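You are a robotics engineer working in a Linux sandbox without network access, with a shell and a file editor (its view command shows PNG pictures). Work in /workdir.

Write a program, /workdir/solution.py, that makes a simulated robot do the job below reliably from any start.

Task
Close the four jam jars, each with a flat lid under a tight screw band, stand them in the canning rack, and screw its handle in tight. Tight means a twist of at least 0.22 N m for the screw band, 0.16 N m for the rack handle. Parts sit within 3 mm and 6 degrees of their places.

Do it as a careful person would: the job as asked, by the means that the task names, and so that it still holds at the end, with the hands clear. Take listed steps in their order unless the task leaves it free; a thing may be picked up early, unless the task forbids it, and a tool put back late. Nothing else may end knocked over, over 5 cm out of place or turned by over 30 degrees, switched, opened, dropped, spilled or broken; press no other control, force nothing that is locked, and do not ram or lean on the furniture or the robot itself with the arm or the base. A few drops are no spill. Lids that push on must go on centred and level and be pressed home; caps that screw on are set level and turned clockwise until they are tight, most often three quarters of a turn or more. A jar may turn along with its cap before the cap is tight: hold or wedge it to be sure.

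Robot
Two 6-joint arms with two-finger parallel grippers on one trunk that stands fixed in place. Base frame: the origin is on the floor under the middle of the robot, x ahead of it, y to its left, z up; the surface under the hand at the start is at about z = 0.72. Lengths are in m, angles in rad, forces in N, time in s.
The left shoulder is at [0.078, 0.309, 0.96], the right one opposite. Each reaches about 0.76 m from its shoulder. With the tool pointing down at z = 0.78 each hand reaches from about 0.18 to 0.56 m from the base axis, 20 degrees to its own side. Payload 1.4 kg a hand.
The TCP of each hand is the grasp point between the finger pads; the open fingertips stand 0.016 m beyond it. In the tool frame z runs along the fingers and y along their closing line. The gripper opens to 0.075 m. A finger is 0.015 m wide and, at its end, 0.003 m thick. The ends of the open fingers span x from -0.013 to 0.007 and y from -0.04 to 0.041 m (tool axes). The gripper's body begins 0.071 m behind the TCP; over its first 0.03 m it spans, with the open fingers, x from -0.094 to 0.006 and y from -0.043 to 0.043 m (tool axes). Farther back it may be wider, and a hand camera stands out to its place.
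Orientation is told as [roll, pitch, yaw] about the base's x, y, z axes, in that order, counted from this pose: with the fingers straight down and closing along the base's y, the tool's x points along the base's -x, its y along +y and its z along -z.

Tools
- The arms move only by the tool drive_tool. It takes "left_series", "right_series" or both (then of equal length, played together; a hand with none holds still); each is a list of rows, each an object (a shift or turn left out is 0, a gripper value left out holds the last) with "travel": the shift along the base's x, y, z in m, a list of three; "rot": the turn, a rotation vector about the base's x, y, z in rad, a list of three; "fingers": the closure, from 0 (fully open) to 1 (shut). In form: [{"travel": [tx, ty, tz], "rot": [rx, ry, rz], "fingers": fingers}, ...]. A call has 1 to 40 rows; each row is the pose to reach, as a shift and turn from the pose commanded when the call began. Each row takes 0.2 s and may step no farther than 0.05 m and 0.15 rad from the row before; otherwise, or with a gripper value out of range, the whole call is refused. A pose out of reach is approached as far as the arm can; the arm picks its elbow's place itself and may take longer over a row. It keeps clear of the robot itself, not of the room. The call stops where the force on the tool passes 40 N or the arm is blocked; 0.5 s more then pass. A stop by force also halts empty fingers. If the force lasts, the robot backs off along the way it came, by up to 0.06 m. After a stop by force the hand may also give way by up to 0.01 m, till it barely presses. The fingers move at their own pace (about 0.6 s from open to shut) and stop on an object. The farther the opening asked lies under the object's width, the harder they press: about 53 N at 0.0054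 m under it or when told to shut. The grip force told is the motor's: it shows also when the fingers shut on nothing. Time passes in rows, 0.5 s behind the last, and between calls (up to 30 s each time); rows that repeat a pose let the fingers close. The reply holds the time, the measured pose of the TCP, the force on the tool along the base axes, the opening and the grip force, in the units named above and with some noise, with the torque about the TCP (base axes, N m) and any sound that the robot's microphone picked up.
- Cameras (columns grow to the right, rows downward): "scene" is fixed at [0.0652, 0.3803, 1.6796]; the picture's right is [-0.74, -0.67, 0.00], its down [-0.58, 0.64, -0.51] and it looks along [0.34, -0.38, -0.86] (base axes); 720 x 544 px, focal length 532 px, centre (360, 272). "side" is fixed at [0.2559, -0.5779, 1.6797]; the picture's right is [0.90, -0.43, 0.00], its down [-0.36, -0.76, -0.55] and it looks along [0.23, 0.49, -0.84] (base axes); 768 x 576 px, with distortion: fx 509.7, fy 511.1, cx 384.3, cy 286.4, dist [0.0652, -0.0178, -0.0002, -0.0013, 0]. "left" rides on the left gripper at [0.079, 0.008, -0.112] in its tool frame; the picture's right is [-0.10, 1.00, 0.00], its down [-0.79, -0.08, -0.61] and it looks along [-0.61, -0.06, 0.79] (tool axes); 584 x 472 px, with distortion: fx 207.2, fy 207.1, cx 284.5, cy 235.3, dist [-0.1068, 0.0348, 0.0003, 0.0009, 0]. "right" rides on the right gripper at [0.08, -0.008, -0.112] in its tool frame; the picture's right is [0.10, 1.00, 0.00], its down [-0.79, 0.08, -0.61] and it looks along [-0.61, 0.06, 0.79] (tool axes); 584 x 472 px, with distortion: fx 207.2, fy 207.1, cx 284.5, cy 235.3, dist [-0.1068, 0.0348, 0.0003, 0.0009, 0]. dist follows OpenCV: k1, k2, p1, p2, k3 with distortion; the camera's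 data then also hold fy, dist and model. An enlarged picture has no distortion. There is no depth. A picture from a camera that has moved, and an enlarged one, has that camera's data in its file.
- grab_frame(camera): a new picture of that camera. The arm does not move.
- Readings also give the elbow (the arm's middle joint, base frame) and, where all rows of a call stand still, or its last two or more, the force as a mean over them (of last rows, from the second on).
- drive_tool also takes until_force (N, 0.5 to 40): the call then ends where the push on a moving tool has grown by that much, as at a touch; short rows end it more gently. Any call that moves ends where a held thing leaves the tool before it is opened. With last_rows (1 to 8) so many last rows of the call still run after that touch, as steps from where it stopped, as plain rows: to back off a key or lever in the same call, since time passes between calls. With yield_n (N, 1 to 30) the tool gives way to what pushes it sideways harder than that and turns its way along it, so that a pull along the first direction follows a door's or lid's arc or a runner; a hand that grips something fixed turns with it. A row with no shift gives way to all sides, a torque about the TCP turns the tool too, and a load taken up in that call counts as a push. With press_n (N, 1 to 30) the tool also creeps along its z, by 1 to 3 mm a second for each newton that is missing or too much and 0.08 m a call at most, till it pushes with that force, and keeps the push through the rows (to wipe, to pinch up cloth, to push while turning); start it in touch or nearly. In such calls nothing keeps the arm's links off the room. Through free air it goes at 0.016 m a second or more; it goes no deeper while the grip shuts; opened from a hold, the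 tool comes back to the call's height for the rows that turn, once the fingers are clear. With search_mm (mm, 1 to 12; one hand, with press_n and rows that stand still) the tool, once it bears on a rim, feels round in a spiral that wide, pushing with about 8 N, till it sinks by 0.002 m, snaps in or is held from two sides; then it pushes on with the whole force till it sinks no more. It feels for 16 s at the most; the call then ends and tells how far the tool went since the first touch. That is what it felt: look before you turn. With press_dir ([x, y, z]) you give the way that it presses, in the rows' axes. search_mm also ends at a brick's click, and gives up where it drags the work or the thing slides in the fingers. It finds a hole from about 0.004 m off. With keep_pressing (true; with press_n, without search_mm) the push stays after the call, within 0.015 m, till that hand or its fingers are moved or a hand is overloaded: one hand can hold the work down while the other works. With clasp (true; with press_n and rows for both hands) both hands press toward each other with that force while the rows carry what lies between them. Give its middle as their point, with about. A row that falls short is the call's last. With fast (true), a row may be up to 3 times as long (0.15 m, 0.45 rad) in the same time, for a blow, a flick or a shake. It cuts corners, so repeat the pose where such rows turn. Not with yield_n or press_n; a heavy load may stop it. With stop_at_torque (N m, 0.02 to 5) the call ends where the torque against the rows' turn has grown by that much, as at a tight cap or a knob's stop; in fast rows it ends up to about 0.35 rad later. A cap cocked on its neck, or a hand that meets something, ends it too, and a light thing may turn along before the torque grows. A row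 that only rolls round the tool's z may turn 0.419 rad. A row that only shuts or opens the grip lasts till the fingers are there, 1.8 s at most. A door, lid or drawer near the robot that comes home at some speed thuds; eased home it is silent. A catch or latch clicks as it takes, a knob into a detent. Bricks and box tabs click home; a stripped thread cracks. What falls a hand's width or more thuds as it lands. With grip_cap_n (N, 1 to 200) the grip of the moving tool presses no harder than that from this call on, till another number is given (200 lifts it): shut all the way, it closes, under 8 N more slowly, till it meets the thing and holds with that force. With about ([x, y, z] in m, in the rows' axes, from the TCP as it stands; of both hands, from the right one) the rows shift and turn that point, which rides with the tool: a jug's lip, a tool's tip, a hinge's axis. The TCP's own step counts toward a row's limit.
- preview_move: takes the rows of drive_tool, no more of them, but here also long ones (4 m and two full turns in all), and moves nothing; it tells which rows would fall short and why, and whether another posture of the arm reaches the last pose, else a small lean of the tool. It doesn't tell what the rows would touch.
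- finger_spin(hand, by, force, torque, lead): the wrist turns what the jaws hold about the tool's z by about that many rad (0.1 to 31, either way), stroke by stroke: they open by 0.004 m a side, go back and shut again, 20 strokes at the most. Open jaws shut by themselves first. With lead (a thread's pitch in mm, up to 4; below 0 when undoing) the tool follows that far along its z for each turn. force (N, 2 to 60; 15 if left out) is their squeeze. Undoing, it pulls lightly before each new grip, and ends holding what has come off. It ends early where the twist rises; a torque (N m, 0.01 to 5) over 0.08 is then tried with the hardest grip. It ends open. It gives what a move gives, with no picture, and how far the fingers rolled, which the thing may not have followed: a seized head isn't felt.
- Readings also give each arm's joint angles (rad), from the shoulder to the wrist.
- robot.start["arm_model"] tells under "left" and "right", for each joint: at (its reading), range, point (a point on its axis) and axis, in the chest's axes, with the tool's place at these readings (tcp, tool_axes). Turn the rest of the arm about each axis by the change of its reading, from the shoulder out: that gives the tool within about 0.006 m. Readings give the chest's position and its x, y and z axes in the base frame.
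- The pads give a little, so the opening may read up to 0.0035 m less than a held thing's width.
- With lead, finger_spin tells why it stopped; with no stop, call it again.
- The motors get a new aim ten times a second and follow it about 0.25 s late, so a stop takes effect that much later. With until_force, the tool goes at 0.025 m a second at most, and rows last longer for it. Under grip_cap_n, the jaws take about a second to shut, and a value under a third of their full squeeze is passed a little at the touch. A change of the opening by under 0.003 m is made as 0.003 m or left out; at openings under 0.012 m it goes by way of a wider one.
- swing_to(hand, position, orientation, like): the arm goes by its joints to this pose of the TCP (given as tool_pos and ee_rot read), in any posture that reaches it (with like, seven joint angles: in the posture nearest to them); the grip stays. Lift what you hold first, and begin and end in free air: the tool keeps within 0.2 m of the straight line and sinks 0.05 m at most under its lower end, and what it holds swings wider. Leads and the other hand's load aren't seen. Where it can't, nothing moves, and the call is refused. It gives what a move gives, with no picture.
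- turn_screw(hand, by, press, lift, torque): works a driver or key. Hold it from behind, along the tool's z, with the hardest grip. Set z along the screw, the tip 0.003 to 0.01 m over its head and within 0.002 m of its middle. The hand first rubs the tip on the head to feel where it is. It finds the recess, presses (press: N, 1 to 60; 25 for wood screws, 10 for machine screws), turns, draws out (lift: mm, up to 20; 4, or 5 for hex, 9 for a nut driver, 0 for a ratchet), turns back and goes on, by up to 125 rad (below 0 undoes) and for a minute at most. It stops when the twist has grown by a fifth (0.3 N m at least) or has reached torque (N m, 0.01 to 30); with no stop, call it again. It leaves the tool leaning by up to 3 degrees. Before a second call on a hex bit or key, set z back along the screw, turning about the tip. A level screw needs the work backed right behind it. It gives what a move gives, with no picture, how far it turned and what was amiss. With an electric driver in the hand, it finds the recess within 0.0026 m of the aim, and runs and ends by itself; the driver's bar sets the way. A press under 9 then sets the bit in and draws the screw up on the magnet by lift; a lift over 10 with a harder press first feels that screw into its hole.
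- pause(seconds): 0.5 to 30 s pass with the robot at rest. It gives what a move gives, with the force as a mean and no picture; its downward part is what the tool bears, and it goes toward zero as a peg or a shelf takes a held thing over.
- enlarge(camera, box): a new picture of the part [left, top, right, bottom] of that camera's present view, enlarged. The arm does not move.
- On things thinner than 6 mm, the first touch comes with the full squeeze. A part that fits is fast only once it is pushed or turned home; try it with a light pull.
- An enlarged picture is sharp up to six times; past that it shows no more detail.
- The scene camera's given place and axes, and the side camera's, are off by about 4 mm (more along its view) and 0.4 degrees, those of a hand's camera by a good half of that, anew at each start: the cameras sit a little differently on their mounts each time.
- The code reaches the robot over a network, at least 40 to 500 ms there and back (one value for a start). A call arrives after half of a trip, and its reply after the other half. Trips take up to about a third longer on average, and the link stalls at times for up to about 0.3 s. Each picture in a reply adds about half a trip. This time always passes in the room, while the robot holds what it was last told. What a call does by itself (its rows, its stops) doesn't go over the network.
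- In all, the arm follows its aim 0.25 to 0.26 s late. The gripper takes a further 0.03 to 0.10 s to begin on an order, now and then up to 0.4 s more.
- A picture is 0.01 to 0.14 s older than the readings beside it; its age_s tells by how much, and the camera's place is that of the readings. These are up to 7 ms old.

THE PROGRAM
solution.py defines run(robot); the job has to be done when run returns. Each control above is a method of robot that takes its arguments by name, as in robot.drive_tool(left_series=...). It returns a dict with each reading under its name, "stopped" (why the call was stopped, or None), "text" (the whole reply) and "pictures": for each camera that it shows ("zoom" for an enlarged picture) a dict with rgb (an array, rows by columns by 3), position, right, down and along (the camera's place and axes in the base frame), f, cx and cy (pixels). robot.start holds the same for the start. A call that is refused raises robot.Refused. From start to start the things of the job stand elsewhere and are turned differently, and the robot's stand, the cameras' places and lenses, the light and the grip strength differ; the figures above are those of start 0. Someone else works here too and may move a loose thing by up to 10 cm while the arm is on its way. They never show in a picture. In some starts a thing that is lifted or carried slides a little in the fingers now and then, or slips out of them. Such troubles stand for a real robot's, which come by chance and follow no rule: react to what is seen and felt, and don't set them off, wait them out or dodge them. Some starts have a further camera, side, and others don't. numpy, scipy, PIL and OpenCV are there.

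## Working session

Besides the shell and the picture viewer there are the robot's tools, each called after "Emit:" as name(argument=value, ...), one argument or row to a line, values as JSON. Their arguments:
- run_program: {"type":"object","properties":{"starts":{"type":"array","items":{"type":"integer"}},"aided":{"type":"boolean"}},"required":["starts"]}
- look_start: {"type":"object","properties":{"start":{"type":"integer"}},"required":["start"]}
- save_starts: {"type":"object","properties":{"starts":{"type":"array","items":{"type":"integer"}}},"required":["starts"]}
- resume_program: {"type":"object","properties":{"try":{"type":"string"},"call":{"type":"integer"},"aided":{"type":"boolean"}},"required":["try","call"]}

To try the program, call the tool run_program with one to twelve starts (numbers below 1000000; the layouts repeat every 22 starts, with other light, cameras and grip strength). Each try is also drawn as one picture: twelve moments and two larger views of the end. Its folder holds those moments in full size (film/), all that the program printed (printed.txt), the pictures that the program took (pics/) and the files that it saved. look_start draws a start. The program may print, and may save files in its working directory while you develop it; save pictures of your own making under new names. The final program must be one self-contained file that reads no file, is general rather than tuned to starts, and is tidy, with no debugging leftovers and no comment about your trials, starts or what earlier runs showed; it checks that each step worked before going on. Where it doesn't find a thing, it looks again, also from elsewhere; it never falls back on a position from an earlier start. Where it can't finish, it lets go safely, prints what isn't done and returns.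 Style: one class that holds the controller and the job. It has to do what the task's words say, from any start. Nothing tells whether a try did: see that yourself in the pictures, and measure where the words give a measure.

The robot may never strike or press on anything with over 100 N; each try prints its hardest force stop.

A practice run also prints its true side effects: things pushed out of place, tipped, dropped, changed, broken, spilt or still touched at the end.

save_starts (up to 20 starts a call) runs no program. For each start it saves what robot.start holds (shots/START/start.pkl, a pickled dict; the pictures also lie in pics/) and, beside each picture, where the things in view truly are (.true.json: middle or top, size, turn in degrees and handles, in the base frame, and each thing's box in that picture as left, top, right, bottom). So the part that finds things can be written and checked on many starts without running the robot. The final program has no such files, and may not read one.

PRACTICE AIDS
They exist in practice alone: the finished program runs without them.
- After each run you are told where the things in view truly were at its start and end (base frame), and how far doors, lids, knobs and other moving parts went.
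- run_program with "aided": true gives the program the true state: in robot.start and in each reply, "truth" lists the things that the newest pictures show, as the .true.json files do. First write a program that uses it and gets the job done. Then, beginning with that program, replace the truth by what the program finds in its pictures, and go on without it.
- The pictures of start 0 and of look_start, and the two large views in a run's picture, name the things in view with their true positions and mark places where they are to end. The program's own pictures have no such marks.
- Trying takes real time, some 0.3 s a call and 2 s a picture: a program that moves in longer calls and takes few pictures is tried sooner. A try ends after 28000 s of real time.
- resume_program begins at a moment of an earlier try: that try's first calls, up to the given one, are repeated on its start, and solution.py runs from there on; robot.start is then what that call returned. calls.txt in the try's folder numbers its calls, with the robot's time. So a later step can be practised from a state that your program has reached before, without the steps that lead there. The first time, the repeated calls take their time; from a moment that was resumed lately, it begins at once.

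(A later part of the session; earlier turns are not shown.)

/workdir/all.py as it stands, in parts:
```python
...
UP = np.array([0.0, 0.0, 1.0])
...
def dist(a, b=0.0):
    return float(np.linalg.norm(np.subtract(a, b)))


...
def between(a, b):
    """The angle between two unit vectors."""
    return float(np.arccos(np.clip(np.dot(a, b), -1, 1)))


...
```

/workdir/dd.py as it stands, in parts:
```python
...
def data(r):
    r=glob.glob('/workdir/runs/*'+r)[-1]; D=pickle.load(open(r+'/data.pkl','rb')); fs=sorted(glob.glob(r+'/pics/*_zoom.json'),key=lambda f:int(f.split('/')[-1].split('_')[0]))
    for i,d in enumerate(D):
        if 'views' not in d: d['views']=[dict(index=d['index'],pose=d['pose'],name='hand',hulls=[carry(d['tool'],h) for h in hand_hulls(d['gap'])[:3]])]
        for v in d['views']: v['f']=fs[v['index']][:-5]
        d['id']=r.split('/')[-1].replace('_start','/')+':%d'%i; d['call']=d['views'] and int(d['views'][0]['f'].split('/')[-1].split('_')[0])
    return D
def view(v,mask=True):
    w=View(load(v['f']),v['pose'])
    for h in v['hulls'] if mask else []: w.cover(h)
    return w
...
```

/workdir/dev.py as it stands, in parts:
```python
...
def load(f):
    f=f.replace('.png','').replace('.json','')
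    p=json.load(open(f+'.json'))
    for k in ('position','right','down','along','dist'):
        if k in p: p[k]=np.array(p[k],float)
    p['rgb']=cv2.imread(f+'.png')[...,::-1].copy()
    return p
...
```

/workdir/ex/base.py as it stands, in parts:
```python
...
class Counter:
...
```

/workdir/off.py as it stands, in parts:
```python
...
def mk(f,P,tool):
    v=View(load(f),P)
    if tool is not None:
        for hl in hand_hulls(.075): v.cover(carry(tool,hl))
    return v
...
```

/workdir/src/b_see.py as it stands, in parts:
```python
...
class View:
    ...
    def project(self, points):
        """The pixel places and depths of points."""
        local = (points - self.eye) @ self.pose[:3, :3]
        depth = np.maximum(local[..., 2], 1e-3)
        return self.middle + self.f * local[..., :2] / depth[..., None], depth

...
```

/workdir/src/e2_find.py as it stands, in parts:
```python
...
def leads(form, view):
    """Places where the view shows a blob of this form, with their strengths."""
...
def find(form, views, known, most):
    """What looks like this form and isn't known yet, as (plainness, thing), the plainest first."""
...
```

```bash
cd /workdir; cat ex/base.py ex/e17.py; cat mock.py; cat dd.py vis.py off.py
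```

```text
import pickle, time
class Ex(Canner):
    """Experiment harness with truth."""
    def call(self, control, **a):
        r = super().call(control, **a); self.last = r
        self.log.append((control, {k: v for k, v in a.items() if 'series' not in k}, r['stopped'], r['text'], [(x.joints.copy(), x.pose, x.force, x.torque, x.gap, x.command) for x in self.arms]))
        return r
    E = []
    def settle(self, a, pose, point, within):
        n = len(self.log); f = lambda: (carry(a.pose, point)-carry(pose, point)); e0 = f(); super().settle(a, pose, point, within)
        self.E.append((within[0], len(self.log)-n, dist(e0[:2]), abs(e0[2]), dist(f()[:2]), abs(f()[2]), dist(f()/within)))
    def settled(self):
        E = np.array(self.E)
        for w in np.unique(E[:, 0]): e = E[E[:, 0] == w]; print('settle', w, len(e), 'n%.1f' % e[:, 1].mean(), (e[:, 2:6].mean(0)*1e3).round(1), 'max', (e[:, 4:6].max(0)*1e3).round(1), 'fail', (e[:, 6] > 1).sum())
    def truth(self):
        T = {}
        for c in self.fixed:
            for t in self.robot.grab_frame(camera=c)['truth']:
                if 'size' in t: T[t['name'], tuple(t['centre'])] = t
            if len(T) >= 16: break
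        return list(T.values())
    def things_true(self):
        out = []
        for t in self.truth():
            k = 'board' if 'board' in t['name'] else 'rack' if 'canning' in t['name'] else [k for k in SHAPES if k in t['name']][0]
            p = np.array(t['centre']); y = np.radians(t['yaw'])
            if k == 'board': p[2] = .728; y += np.pi/2
            if k == 'rack': p[2] = RACK_Z
            th = Thing(k, frame(p, rot(y*UP) @ rot([np.radians(t['tilt']), 0, 0]))); th.t = t; out.append(th)
        return out
    def begin(self, arms=(0, 1), true=True):
        self.log = []
        for a in self.arms: self.park(a)
        if type(self.robot.r).__name__ == 'Mock':
            self.things = self.things_true(); self.rack = [t for t in self.things if t.kind == 'rack'][0]; return
        self.find_rack()
        self.things = self.things_true(); rk = [t for t in self.things if t.kind == 'rack'][0]
        print('rack err', ((self.rack.place-rk.place)*1e3).round(1), round((np.degrees(rotvec(self.rack.pose[:3, :3] @ rk.pose[:3, :3].T)[2])+45) % 90-45, 1), end=' ')
        if true:
            d = (rotvec(self.rack.pose[:3, :3] @ rk.pose[:3, :3].T)[2]+np.pi/4) % (np.pi/2)-np.pi/4
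            new = frame(rk.place, rot(-d*UP) @ self.rack.pose[:3, :3])
            for n in self.fixed: self.fixed[n] = new @ inverse(self.rack.pose) @ self.fixed[n]
            rk.pose = new; self.rack = rk
        for i in arms:
            a = self.arms[i]; ok = self.calibrate(a); print(a.name, ok, len(a.sightings), a.calibrate().max().round(1), end=' ')
        print()
    def save(self):
        pickle.dump(dict(log=self.log, arms=[{k: v for k, v in a.__dict__.items() if k not in ('held', 'pinch')} for a in self.arms], fixed=self.fixed, rack=self.rack.pose), open('state.pkl', 'wb'))

class X(Ex):
    """Hooks by truth; the pictures that vision would use are recorded."""
    data = []; zooms = 0; T = None; rec = True; n = 0
    @property
    def mock(self): return type(self.robot.r).__name__ == 'Mock'
    def shot(self, source, place, size):
        v = self.look(source, place, size)
        if v is None: return []
        return [dict(index=self.robot.zooms-1, pose=v.pose, name=getattr(source, 'name', source), hulls=[h for a in self.arms for h in a.hulls()[:3 if a is source else None]])]
    def tr(self, th, kind=None, place=None):
        k = kind or th.kind; k = 'canning' if k == 'rack' else k
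        return min([t for t in self.T if k in t['name'] and 'board' not in t['name']], key=lambda t: dist(t['centre'], th.place if place is None else place))
    def record(self, tag, th, arm, size=.12, more=()):
        self.robot.seen = []; V = [v for s in ([arm] if arm else [])+list(more) for v in self.shot(s, th.place, size)]
        if tag != 'again': V += [v for s in self.fixed for v in self.shot(s, th.place, size+.03)]
        self.T = [t for t in self.robot.seen if 'size' in t]; k = 'canning' if th.kind == 'rack' else th.kind
        if not any(k in t['name'] and dist(t['centre'], th.place) < .02 for t in self.T): self.T = self.truth()
        t = self.tr(th)
        self.data.append(dict(tag=tag, kind=th.kind, stage=th.stage, views=V, tool=arm and arm.pose, gap=arm and arm.gap, held=arm and arm.held and (arm.held.kind, arm.grip), guess=th.pose, t=t, T=self.T))
        return t
    def sight(self, th, arm):
        t = self.record('again' if th.screwed and th.stage == BANDED else 'sight', th, arm, .25 if th.kind == 'rack' else .12); p = np.array(t['centre'])
        if th.kind == 'rack':
            d = (np.radians(t['yaw'])-np.arctan2(th.pose[1, 0], th.pose[0, 0])+np.pi/4) % (np.pi/2)-np.pi/4
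            th.pose = frame(np.r_[p[:2], RACK_Z], rot(d*UP) @ th.pose[:3, :3]); return
        if dist(p, th.place) > .02: raise Trouble('%s gone' % th.kind)
        R = th.pose[:3, :3]
        if t['tilt'] < 2: R = align(th.axis, UP) @ R
        th.pose = frame(p, R)
        if abs(np.degrees(between(th.axis, UP))-t['tilt']) > 4 or t['tilt'] > 60: th.t = t; self.axis_of(th, arm)
        if th.stage >= BANDED: th.cap = dist(self.tr(th, 'band')['centre'], p)
        j = self.tr(th, 'jam jar'); d = (p-j['centre'])*1e3
        if th.kind in ('lid', 'band') and dist(d) < 55 and d[2] > 20: print(th.kind[0], *d.round().astype(int), *['t%d' % t['tilt']][:t['tilt']], end='; ')
    def check_grip(self, arm):
        th = arm.held; was = th.pose; th.pose = arm.pose @ arm.grip
        try:
            t = self.record('held', th, arm); d = t['centre']-th.place
            if dist(d) > .004 or abs(np.degrees(between(th.axis, UP))-t['tilt']) > 4: print('(grip', th.kind, (d*1e3).round(), t['tilt'], ')', end=' ')
            if dist(d) > .02: raise Trouble('lost')
            arm.grip = centred(inverse(arm.pose) @ frame(t['centre'], th.pose[:3, :3]))
        finally: th.pose = was
    def save(self):
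        super().save(); pickle.dump(self.data, open('data.pkl', 'wb'))
    def strain(self, arm, twist, push=0.):
        P = arm.pose; T = super().strain(arm, twist, push); o = self.other(arm); ax = (arm.pose @ arm.grip)[:3, 2]
        print('S%.0f %.2f %.2f' % (np.degrees(rotvec(arm.pose[:3, :3] @ P[:3, :3].T) @ ax), T, o.torque @ ax), end='; ')
        return 1. if self.mock else T
    def axis_of(self, th, arm=None):
        t = th.t; R = rot(np.radians(t['tilt'])*heading(np.arange(72)*np.pi/36))
        if self.mock:
            if arm: return
            b = min(self.parts('board'), key=lambda b: dist(b.place, th.place)); d = unit((th.place-b.place)*[1, 1, 0]); th.pose = frame(th.place, rot(np.radians(t['tilt'])*np.cross(UP, d))); return
        V = [v for v in [self.look(c, th.place, .2) for c in list(self.fixed)+[arm][:bool(arm)]] if v]
        if arm and t['tilt'] > 60: R = R[R[:, :, 2] @ th.axis > .7]
        P, sc = search(th.shape, np.tile(th.place, (len(R), 1)), R, V, [.002]*3+[.03, .03, .1]); th.pose = frame(th.place, align(th.axis, P[:3, 2]) @ th.pose[:3, :3])
    def tiles(self):
        self.data.append(dict(tag='survey', kind=None, stage=None, held=None, T=self.truth(), views=[v for s in self.fixed for y in (-.42, -.1, .22) for v in self.shot(s, np.array([.52, y, .74]), .5)]))
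    def survey(self):
        old = self.things; held = [a for a in self.arms if a.held]; self.tiles(); new = self.things_true()
        for t in new:
            if t.kind in SHAPES and t.t['tilt'] > 2: self.axis_of(t)
        for j in [t for t in new if t.kind == 'jar']:
            for k, seat in (('lid', .033), ('band', .033)):
                on = [p for p in new if p.kind == k and dist(p.place, j.place+seat*j.axis) < .005 and p.t['tilt']-j.t['tilt'] < 4]
                if not on: break
                new.remove(on[0]); j.stage += 1; j.cap = dist(on[0].place, j.place)
            o = [o for o in old if o.kind == 'jar' and o.stage >= BANDED]
            if j.stage == BANDED and o: o = min(o, key=lambda o: dist(o.place, j.place)); j.stage, j.screwed = o.stage, o.screwed
        for a in held:
            new.remove(min([t for t in new if t.kind == a.held.kind], key=lambda t: dist(t.place, a.place))); new.append(a.held)
        rk = [t for t in new if t.kind == 'rack'][0]; new[new.index(rk)] = self.rack; self.things = new; self.sight(self.rack, None)
    def checkpoint(self, name):
        self.n += 1; pickle.dump(dict(calls=self.robot.calls, arms=[{**a.__dict__, 'pinch': a.pinch and tuple(a.pinch), 'held': a.held and self.things.index(a.held)} for a in self.arms], fixed=self.fixed,
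            things=[t.__dict__ for t in self.things], cameras={k: {**c, 'rgb': np.zeros(c['rgb'].shape[:2]+(0,))} for k, c in self.cameras.items()}), open('ck_%s.pkl' % name, 'wb'))
    def restore(self, path):
        d = pickle.load(open(path, 'rb')); self.fixed, self.cameras, self.log = d['fixed'], d['cameras'], []; self.things = [Thing(None, None) for t in d['things']]
        for t, v in zip(self.things, d['things']): t.__dict__.update(v)
        self.rack = self.parts('rack')[0]; self.arms = [Arm('left', 1), Arm('right', -1)]
        for a, v in zip(self.arms, d['arms']):
            a.__dict__.update(v); a.pinch = a.pinch and Pinch(*a.pinch); a.held = None if a.held is None else self.things[a.held]
    def debug(self, e): print([(a.place.round(2), a.joints.round(2)) for a in self.arms], [(t.kind, t.place.round(2)) for t in self.things if t.kind in ('jar', 'lid')])
    def loop(self, tries=8):
        fresh = True
        for _ in range(70):
            try:
                if not fresh: self.recover()
                if not fresh or _ == 0: self.survey()
                fresh = True; self.checkpoint('%04d' % self.robot.calls)
                if not self.next_step(): return True
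            except Trouble as e:
                import traceback; print('[%d %s %s]' % (self.robot.calls, str(e)[:45], '/'.join(f.name for f in traceback.extract_tb(e.__traceback__)[2:5])), end=' '); self.mock and self.debug(e); fresh = False; tries -= 1
                if not tries: return False

class Counter:
    def __init__(s, robot): s.r = robot; s.calls = s.zooms = 0; s.seen = []; s.start = robot.start; s.Refused = robot.Refused
    def __getattr__(s, k):
        def f(**a):
            r = getattr(s.r, k)(**a); s.calls += 1; s.zooms += k == 'enlarge'
            if k == 'enlarge': s.seen += r.get('truth', [])
            return r
        return f

def run(robot):
    c = X(Counter(robot)); c.begin()
    try:
        if c.loop():
            for a in c.arms: c.park(a)
            c.tiles(); c.checkpoint('racked'); print('RACKED', c.robot.calls)
            for _ in range(3):
                a = c.fetch(c.parts('handle'), shifted(c.rack.pose, .062*UP), c.rack)
                if a: break
            print('tilt', round(np.degrees(between(a.grip[:3, 2], -UP))), a.grip[0, 2].round(2)); c.checkpoint('handle')
            c.bring(a, shifted(c.rack.pose, .062*UP), .016, c.rack, 12); c.record('over', Thing('handle', a.pose @ a.grip), a, .16)
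    except Trouble as e: print('TROUBLE', e)
    finally: c.save()
# kinematic stand-in for the robot: catches crashes and refused calls; no pictures
import sys,numpy as np,importlib,dev
import solution as S
class Refused(Exception): pass
class Mock:
    Refused=Refused; mock=True
    def __init__(s,n):
        s.start=dev.start(n); s.T={}
        for k in (n,n%22,n%22+22):
            if k<40:
                for t in dev.truth(k):
                    if not any(o['name']==t['name'] and S.dist(o['centre'],t['centre'])<.02 for o in s.T.values()): s.T[len(s.T)]=t
        s.arm={h:S.Arm(h,d) for h,d in(('left',1),('right',-1))}; s.P={}; s.gap={}; s.held={}; s.clock=0; s.n=0
        for h,a in s.arm.items(): a.read(s.start); s.P[h]=a.forward(a.joints); s.gap[h]=.075
    def bend(s,h):
        f=sys._getframe(2)
        while f and 'bends' not in f.f_locals: f=f.f_back
        return f.f_locals['bends'][-1] if f else s.b.get(h,0)
    b={}
    def true(s,h): a=s.arm[h]; return a.pose_at(a.backward(s.P[h]))
    def reply(s,stopped=None):
        r=dict(stopped=stopped,text='',clock=s.clock,pictures={}); s.n+=1
        for h,P in s.P.items():
            r.update({h+'_tool_pos':P[:3,3],h+'_ee_rot':S.Rotation.from_matrix(P[:3,:3]@S.DOWN).as_euler('xyz'),h+'_finger_gap':s.gap[h],h+'_ft_force':[0.,0,0],h+'_ft_torque':[0.,0,0],h+'_gripper_force':0})
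        return r
    def drive_tool(s,left_series=None,right_series=None,**o):
        for h,rows in(('left',left_series),('right',right_series)):
            if not rows: continue
            assert 1<=len(rows)<=40; P0=s.P[h]; prev=P0; a=s.arm[h]; q=a.backward(P0); s.cmd=getattr(s,'cmd',{}); C0=s.cmd.get(h,P0); prev=C0
            for r in rows:
                C=S.frame(C0[:3,3]+r.get('travel',0),S.rot(r.get('rot',[0.,0,0]))@C0[:3,:3])
                if S.dist(C[:3,3],prev[:3,3])>.05 or S.dist(S.rotvec(C[:3,:3]@prev[:3,:3].T))>.15: raise Refused('step')
                prev=C; c=a.backward(C)
                if a.room(c)<0: print('OUT OF REACH',c.round(2))
                c=c-s.bend(h); q=np.clip(q,c-S.JOINT_DRAG,c+S.JOINT_DRAG); s.P[h]=a.forward(q); s.clock+=.2
                for t,g in s.held.get(h,[]):
                    t['centre']=S.carry(s.true(h),g).round(3); f=sys._getframe()
                    while f and 'arm' not in f.f_locals: f=f.f_back
                    A=f.f_locals['arm']
                    if A.held and A.name==h: t['tilt']=round(np.degrees(S.between((s.true(h)@A.grip)[:3,2],S.UP)))
                if 'fingers' in r:
                    g=.075*(1-r['fingers']); p=s.true(h); ts=[t for t in s.T.values() if t['size'][0]<.07 and S.dist(t['centre'],S.carry(p,[0,0,.008]))<.045]; w=max([t['size'][0] for t in ts]+[0])-.001
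                    if g<w and s.gap[h]>=w: s.gap[h]=w; s.held[h]=[(t,S.carry(S.inverse(p),t['centre'])) for t in ts]
                    elif g>=w or s.gap[h]>.07:
                        s.gap[h]=g
                        for t,_ in s.held.pop(h,[]):
                            for j in s.T.values():
                                d=np.subtract(t['centre'],j['centre'])
                                if 'jam jar' in j['name'] and S.dist(d[:2])<.01 and .038<d[2]<.05: t['centre']=np.add(j['centre'],[0,0,.033 if 'lid' in t['name'] else .03])
            s.b={**s.b,h:(lambda: s.bend(h))()}; s.cmd[h]=C; s.clock+=.5
        return s.reply()
    def pause(s,seconds): return s.reply()
    def grab_frame(s,camera): return dict(s.reply(),truth=[dict(t,centre=list(t['centre'])) for t in s.T.values()])
    def enlarge(s,camera,box):
        p=dict(s.start['pictures'][camera]); return dict(pictures={'zoom':p})
if __name__=='__main__':
    import os; os.chdir('/workdir')
    for n in sys.argv[1:]: print('== mock',n); m=Mock(int(n)); S.run(m); print('calls',m.n,'clock',round(m.clock))
from vis import *
def data(r):
    r=glob.glob('/workdir/runs/*'+r)[-1]; D=pickle.load(open(r+'/data.pkl','rb')); fs=sorted(glob.glob(r+'/pics/*_zoom.json'),key=lambda f:int(f.split('/')[-1].split('_')[0]))
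    for i,d in enumerate(D):
        if 'views' not in d: d['views']=[dict(index=d['index'],pose=d['pose'],name='hand',hulls=[carry(d['tool'],h) for h in hand_hulls(d['gap'])[:3]])]
        for v in d['views']: v['f']=fs[v['index']][:-5]
        d['id']=r.split('/')[-1].replace('_start','/')+':%d'%i; d['call']=d['views'] and int(d['views'][0]['f'].split('/')[-1].split('_')[0])
    return D
def view(v,mask=True):
    w=View(load(v['f']),v['pose'])
    for h in v['hulls'] if mask else []: w.cover(h)
    return w
def near(d,k,p): return min([t for t in d['T'] if k in t['name'] and 'board' not in t['name']],key=lambda t:dist(t['centre'],p))
from dev import *
import os
from mont import mont
np.set_printoptions(precision=4,suppress=True,linewidth=170)
open('/workdir/all.py','w').write(''.join(open(f).read() for f in sorted(glob.glob('/workdir/src/*.py')))); exec(compile(open('/workdir/all.py').read(),'/workdir/all.py','exec'),globals())
def draw(view,items,rgb=None,scale=1):
    im=np.ascontiguousarray(np.clip(view.rgb if rgb is None else rgb,0,255).astype(np.uint8)[...,::-1])
    if scale!=1: im=cv2.resize(im,None,fx=scale,fy=scale,interpolation=cv2.INTER_CUBIC)
    for it in items:
        sh,T=it[:2]; col=it[2] if len(it)>2 else (0,255,0)
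        P,o,w=sh.edges(T[None,:3,3],T[None,:3,:3],view.eye); px=view.project(P[0][w[0]>0])[0]*scale
        for u in px:
            if np.abs(u).max()<1e4: cv2.circle(im,tuple(np.round((u-.5)*8).astype(int)),8,col,-1,cv2.LINE_AA,3)
    return im
def crop(im,view,P,size,scale=1):
    u,d=view.project(np.array(P)); r=int(size/2*view.f/d*scale); u=u*scale
    return cv2.getRectSubPix(im,(2*r,2*r),(float(u[0]),float(u[1])))
# offline: calibrated views of the 007 runs
from vis import *
import time
def views007(r):
    Z,T=tagged(r); rk=[t for t in T if 'canning' in t['name']][0]; CAL=[o for o in pickle.load(open('cal.pkl','rb')) if o['run']==r]
    G=CAL[0]['G']; out=[]; arms={'left':Arm('left',1),'right':Arm('right',-1)}; rec=[]; fv={'left':[],'right':[]}; Es=None
    for (tag,f,e),o in zip(Z,CAL):
        h=e[2]['camera']; p=load(f); ok=o.get('sc',0)>.55
        if h=='scene':
            if ok: Es=G@inverse(o['F'])
            rec.append((tag,f,h,None,None)); continue
        a=arms[h]; a.read(e[4]); rec.append((tag,f,h,a.joints+a.play,o['X']))
        if ok: a.sightings.append((a.joints+a.play,o['X']@inverse(o['V'])@o['F'],G))
        if p['f']>280: fv[h].append(View(p,o['X']))
    for h,a in arms.items():
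        sl=np.array([.007,.004,.007]+[.001]*3); F,sc=search(finger_outline(.075),*scatter(np.eye(4),sl,300),fv[h],sl,.002)
        a.usual[12:15]=-F[:3,3]; a.doubt[12:15]=.0007; a.calibrate()
    for tag,f,h,q,X in rec:
        out.append((tag,f,h,Es@camera_pose(load(f)) if h=='scene' else arms[h].pose_at(q)@arms[h].mount()@X,None if h=='scene' else arms[h].pose_at(q)))
    return out,T
def mk(f,P,tool):
    v=View(load(f),P)
    if tool is not None:
        for hl in hand_hulls(.075): v.cover(carry(tool,hl))
    return v
if __name__=='__main__': pickle.dump({r:views007(r) for r in RUNS},open('v007.pkl','wb'))
```

```bash
cd /workdir; mv src/e2_find.py src/e_z_find.py; ls src; cat t28.py; echo ------; cat t12.py; echo -----; cat dev.py; python3 - <<'E'
import pickle,collections
V=pickle.load(open('v007.pkl','rb'))
for r,(vs,T) in V.items(): print(r,collections.Counter((v[0][0],v[2]) for v in vs),len(T))
E
```

```text
a_geom.py
b_see.py
c_shapes.py
d_arm.py
e_world.py
e_z_find.py
f_ctl.py
g_cal.py
h_plan.py
i_pick.py
j_job.py
import sys,time
from prof import *
def sets():
    out=[]
    for r in sorted(glob.glob('runs/021*')):
        d=data(r.split('/')[1])[0]; out.append((d['id'],[view(v) for v in d['views']],d['T']))
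    return out
------
from vis import *
import time,sys
D=pickle.load(open('v007.pkl','rb')); mode=sys.argv[1]
for r,(L,T) in list(D.items())[int(sys.argv[2])::2]:
    V=[View(load(f),P) for tag,f,h,P in L if tag[0] in {'both':('scene','survey'),'scene':('scene',),'hand':('survey',)}[mode]]; t0=time.time(); s=r[-7:]
    for k in SHAPES:
        tt=[t for t in T if k in t['name'] and 'board' not in t['name']]; s+=' |'+k[:3]
        for pose,sc in find(k,V)[:len(tt)+1]:
            t=min(tt,key=lambda t:dist(t['centre'],pose[:3,3])); e=dist(t['centre'],pose[:3,3])*1e3; ti=np.degrees(between(pose[:3,2],UP))-t['tilt']
            s+=' %d'%(sc*100)+('x' if e>30 else '' if e<5 and abs(ti)<6 else '(%d,%d)'%(e,ti))
    for side in(1,-1):
        pose,sc=find_board(V,side); tt=[t for t in T if 'board' in t['name']]; s+=' B%d(%d)'%(sc*100,min(dist(t['centre'][:2],pose[:2,3]) for t in tt)*1e3)
    print(s,'%ds'%(time.time()-t0),flush=True)
-----
import json,glob,pickle,cv2,numpy as np
def load(f):
    f=f.replace('.png','').replace('.json','')
    p=json.load(open(f+'.json'))
    for k in ('position','right','down','along','dist'):
        if k in p: p[k]=np.array(p[k],float)
    p['rgb']=cv2.imread(f+'.png')[...,::-1].copy()
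    return p
def proj(p,P):
    d=np.asarray(P,float)-p['position']
    x=d@p['right']/(d@p['along']); y=d@p['down']/(d@p['along'])
    if 'dist' in p:
        k1,k2,p1,p2,k3=p['dist']; r2=x*x+y*y; s=1+k1*r2+k2*r2*r2+k3*r2**3
        x,y=x*s+2*p1*x*y+p2*(r2+2*x*x), y*s+p1*(r2+2*y*y)+2*p2*x*y
    return np.stack([p['cx']+p['f']*x,p['cy']+p.get('fy',p['f'])*y],-1)
def ortho(p,c,half,z,res):
    n=int(round(2*half/res))
    u=(np.arange(n)-n/2+0.5)*res
    P=np.zeros((n,n,3)); P[...,0]=c[0]+u[None,:]; P[...,1]=c[1]-u[:,None]; P[...,2]=z
    m=proj(p,P).astype(np.float32)-0.5
    return cv2.remap(p['rgb'],m[...,0],m[...,1],cv2.INTER_CUBIC)
def truth(s):
    th={}
    for f in glob.glob(f'shots/{s}/pics/*.true.json'):
        for t in json.load(open(f))['things']:
            if 'size' in t: th[(t['name'],tuple(t['centre']))]=t
    return list(th.values())
def start(s): return pickle.load(open(f'shots/{s}/start.pkl','rb'))
def zooms(run):
    L=pickle.load(open(f'{run}/log.pkl','rb')); fs=sorted(glob.glob(f'{run}/pics/*_zoom.json'),key=lambda f:int(f.split('/')[-1].split('_')[0]))
    return [(f[:-5],e) for f,e in zip(fs,[e for e in L if e[1]=='enlarge'])]
def tagged(run):
    tags,T=pickle.load(open(f'{run}/tags.pkl','rb'))
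    return [(t,f,e) for t,(f,e) in zip(tags,zooms(run))],T
RUNS=sorted(glob.glob('runs/007_*'))
def plot(x,y,w=330,h=260,title='',line=False,col=None):
    im=np.full((h,w,3),255,np.uint8); x=np.asarray(x,float); Y=np.asarray(y,float).reshape(len(x),-1)
    a,b,c,d=x.min(),x.max()+1e-9,Y.min(),Y.max()+1e-9
    f=lambda u,v:(int(10+(u-a)/(b-a)*(w-20)),int(h-14-(v-c)/(d-c)*(h-34)))
    cv2.line(im,f(a,0),f(b,0),(200,200,200)); cv2.line(im,f(0,c),f(0,d),(200,200,200))
    for k,y in enumerate(Y.T):
        cl=[(200,0,0),(0,150,0),(0,0,220),(0,140,200),(160,0,160),(0,0,0)][k%6]
        for i,(u,v) in enumerate(zip(x,y)):
            cv2.circle(im,f(u,v),1,cl,-1)
            if line and i: cv2.line(im,f(x[i-1],y[i-1]),f(u,v),cl)
    cv2.putText(im,'%s y %.2f..%.2f'%(title,c,d),(3,12),0,.42,(0,0,0)); cv2.putText(im,'x %.2f..%.2f'%(a,b),(3,h-2),0,.42,(0,0,0))
    return im
runs/007_start0 Counter({('close', 'right'): 7, ('scene', 'scene'): 6, ('survey', 'left'): 6, ('rack', 'left'): 6, ('close', 'left'): 6, ('survey', 'right'): 6, ('rack', 'right'): 6}) 16
runs/007_start12 Counter({('close', 'right'): 7, ('scene', 'scene'): 6, ('survey', 'left'): 6, ('close', 'left'): 6, ('survey', 'right'): 6, ('rack', 'right'): 6}) 15
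runs/007_start13 Counter({('close', 'right'): 7, ('scene', 'scene'): 6, ('survey', 'left'): 6, ('rack', 'left'): 6, ('close', 'left'): 6, ('survey', 'right'): 6, ('rack', 'right'): 6}) 15
runs/007_start17 Counter({('close', 'right'): 7, ('scene', 'scene'): 6, ('survey', 'left'): 6, ('close', 'left'): 6, ('survey', 'right'): 6, ('rack', 'right'): 6, ('rack', 'left'): 4}) 16
runs/007_start21 Counter({('close', 'right'): 7, ('scene', 'scene'): 6, ('survey', 'left'): 6, ('rack', 'left'): 6, ('close', 'left'): 6, ('survey', 'right'): 6, ('rack', 'right'): 6}) 16
runs/007_start46 Counter({('close', 'right'): 7, ('scene', 'scene'): 6, ('survey', 'left'): 6, ('rack', 'left'): 6, ('close', 'left'): 6, ('survey', 'right'): 6, ('rack', 'right'): 6}) 16
runs/007_start48 Counter({('close', 'right'): 8, ('scene', 'scene'): 6, ('survey', 'left'): 6, ('rack', 'left'): 6, ('survey', 'right'): 6, ('rack', 'right'): 6, ('close', 'left'): 5}) 15
runs/007_start52 Counter({('close', 'right'): 7, ('scene', 'scene'): 6, ('survey', 'left'): 6, ('rack', 'left'): 6, ('close', 'left'): 6, ('survey', 'right'): 6, ('rack', 'right'): 6}) 16
runs/007_start58 Counter({('close', 'right'): 7, ('scene', 'scene'): 6, ('survey', 'left'): 6, ('rack', 'left'): 6, ('close', 'left'): 6, ('survey', 'right'): 6, ('rack', 'right'): 6}) 15
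runs/007_start60 Counter({('close', 'right'): 7, ('scene', 'scene'): 6, ('survey', 'left'): 6, ('rack', 'left'): 6, ('close', 'left'): 6, ('survey', 'right'): 6, ('rack', 'right'): 6}) 15
```

View /workdir/start0/pics/000_scene.png

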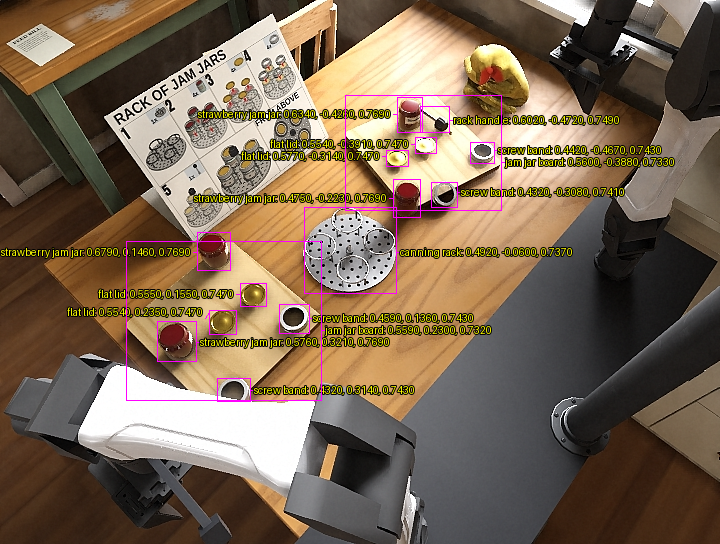

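```bash
cd /workdir; cat > t29.py <<'E'
import sys,time
from off import *
import dd
def sets(mode):
    if mode=='21':
        for r in sorted(glob.glob('runs/021*')):
            D=[d for d in dd.data(r.split('/')[1]) if d['tag']=='survey']
            for d in D[:1]: yield d['id'],[dd.view(v) for v in d['views']],d['T']
        return
    for r,(L,T) in pickle.load(open('v007.pkl','rb')).items():
        yield r[-7:],[mk(f,P,tool) for tag,f,h,P,tool in L if tag[0] in {'both':('scene','survey'),'scene':('scene',),'hand':('survey',)}[mode]],T
if __name__=='__main__':
  for i,(r,V,T) in enumerate(sets(sys.argv[1])):
    if i%2!=int(sys.argv[2]): continue
    t0=time.time(); s=r
    for form in FORMS:
        k=form.kind; tt=[t for t in T if k in t['name'] and 'board' not in t['name']]; s+=' |'+k[:3]+str(form.stage or ''); kept=[]
        for sc,th in find(form,V,[],len(tt)+5):
            if any(dist(th.place,o.place)<.03 for o in kept): continue
            kept.append(th)
            if len(kept)>(len(tt)+1 if not form.stage else 1): break
            t=min(tt,key=lambda t:dist(t['centre'],th.place)); e=dist(t['centre'],th.place)*1e3; ti=np.degrees(between(th.axis,UP))-t['tilt']
            s+=' %.1f'%sc+('x' if e>30 else '' if e<5 and abs(ti)<6 else '(%d,%d)'%(e,ti))
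    print(s,'%ds'%(time.time()-t0),flush=True)
E
export OMP_NUM_THREADS=1; (python3 t29.py both 0 & python3 t29.py both 1; wait)
```

```text
_start0 |jar2 0.8x |jar2 1.1(5,82) |jar1 1.0x |jar 2.3 2.2 2.2 2.2 0.8x |ban 1.7 1.7 1.0x 0.8x 0.6x |lid 1.9 1.9 1.6 1.5 1.0x |han 1.0 0.9x 65sTraceback (most recent call last):
  File "/workdir/t29.py", line 18, in <module>
    for sc,th in find(form,V,[],len(tt)+5):
                 ~~~~^^^^^^^^^^^^^^^^^^^^^
  File "/workdir/all.py", line 773, in find
    found.append((thing.match(places, turns, showing, slack, 0.004), thing))
                  ~~~~~~~~~~~^^^^^^^^^^^^^^^^^^^^^^^^^^^^^^^^^^^^^^
  File "/workdir/all.py", line 609, in match
    pose, score = search(shape, places + height * turns[:, :, 2], turns, views, slack, width)
                  ~~~~~~^^^^^^^^^^^^^^^^^^^^^^^^^^^^^^^^^^^^^^^^^^^^^^^^^^^^^^^^^^^^^^^^^^^^^
  File "/workdir/all.py", line 291, in search
    poses = [fit(shape, start, views, start, slack, widths) for start in starts]
             ~~~^^^^^^^^^^^^^^^^^^^^^^^^^^^^^^^^^^^^^^^^^^^
  File "/workdir/all.py", line 261, in fit
    A, b = edge_equations(shape, pose, view, width)
           ~~~~~~~~~~~~~~^^^^^^^^^^^^^^^^^^^^^^^^^^
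  File "/workdir/all.py", line 240, in edge_equations
    level = np.sum(view.read(view.features, pixels) * cues[:, None, :4], -1)
                   ~~~~~~~~~^^^^^^^^^^^^^^^^^^^^^^^
  File "/workdir/all.py", line 120, in read
    values = cv2.remap(image, grid, None, cv2.INTER_LINEAR, borderMode=cv2.BORDER_REPLICATE)
cv2.error: OpenCV(4.12.0) /io/opencv/modules/imgproc/src/imgwarp.cpp:1703: error: (-215:Assertion failed) !_map1.empty() in function 'remap'

Traceback (most recent call last):
  File "/workdir/t29.py", line 18, in <module>
    for sc,th in find(form,V,[],len(tt)+5):
                 ~~~~^^^^^^^^^^^^^^^^^^^^^
  File "/workdir/all.py", line 773, in find
    found.append((thing.match(places, turns, showing, slack, 0.004), thing))
                  ~~~~~~~~~~~^^^^^^^^^^^^^^^^^^^^^^^^^^^^^^^^^^^^^^
  File "/workdir/all.py", line 609, in match
    pose, score = search(shape, places + height * turns[:, :, 2], turns, views, slack, width)
                  ~~~~~~^^^^^^^^^^^^^^^^^^^^^^^^^^^^^^^^^^^^^^^^^^^^^^^^^^^^^^^^^^^^^^^^^^^^^
  File "/workdir/all.py", line 291, in search
    poses = [fit(shape, start, views, start, slack, widths) for start in starts]
             ~~~^^^^^^^^^^^^^^^^^^^^^^^^^^^^^^^^^^^^^^^^^^^
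  File "/workdir/all.py", line 261, in fit
    A, b = edge_equations(shape, pose, view, width)
           ~~~~~~~~~~~~~~^^^^^^^^^^^^^^^^^^^^^^^^^^
  File "/workdir/all.py", line 240, in edge_equations
    level = np.sum(view.read(view.features, pixels) * cues[:, None, :4], -1)
                   ~~~~~~~~~^^^^^^^^^^^^^^^^^^^^^^^
  File "/workdir/all.py", line 120, in read
    values = cv2.remap(image, grid, None, cv2.INTER_LINEAR, borderMode=cv2.BORDER_REPLICATE)
cv2.error: OpenCV(4.12.0) /io/opencv/modules/imgproc/src/imgwarp.cpp:1703: error: (-215:Assertion failed) !_map1.empty() in function 'remap'
```

```bash
cd /workdir; cat mont.py; cat > t30.py <<'E'
from t29 import *
r,V,T=list(sets('both'))[0] if 0 else next(sets('both'))
ims=[]
for v in V:
    im=np.clip(v.rgb,0,255).astype(np.uint8)[...,::-1].copy(); im[v.clear==0]//=3
    for st,p in leads(FORMS[4],v):
        u=v.project(p)[0]; cv2.circle(im,(int(u[0]),int(u[1])),5,(0,255,0),2); cv2.putText(im,'%.2f'%st,(int(u[0]),int(u[1])),0,.9,(255,0,255),2)
    ims.append(cv2.resize(im,(400,320)))
while len(ims)%5: ims.append(ims[0]*0)
cv2.imwrite('v/a.png',np.vstack([np.hstack(ims[i:i+5]) for i in range(0,len(ims),5)]))
E
python3 t30.py
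```

```text
import sys,cv2,numpy as np
def mont(files,out,cols=3,w=720,h=544):
    ims=[]
    for f in files:
        i=cv2.imread(f) if isinstance(f,str) else f
        s=min(w/i.shape[1],h/i.shape[0])
        i=cv2.resize(i,None,fx=s,fy=s,interpolation=cv2.INTER_AREA if s<1 else cv2.INTER_CUBIC)
        c=np.zeros((h,w,3),np.uint8); c[:i.shape[0],:i.shape[1]]=i[:h,:w]
        if isinstance(f,str): cv2.putText(c,f.split('/')[-1][:-4],(3,14),0,0.5,(0,255,0),1)
        ims.append(c)
    while len(ims)%cols: ims.append(np.zeros((h,w,3),np.uint8))
    cv2.imwrite(out,np.vstack([np.hstack(ims[i:i+cols]) for i in range(0,len(ims),cols)]))
if __name__=='__main__':
    a=sys.argv[1:]
    mont(a[3:],a[0],int(a[1]),int(a[2]),int(int(a[2])*0.78))
```

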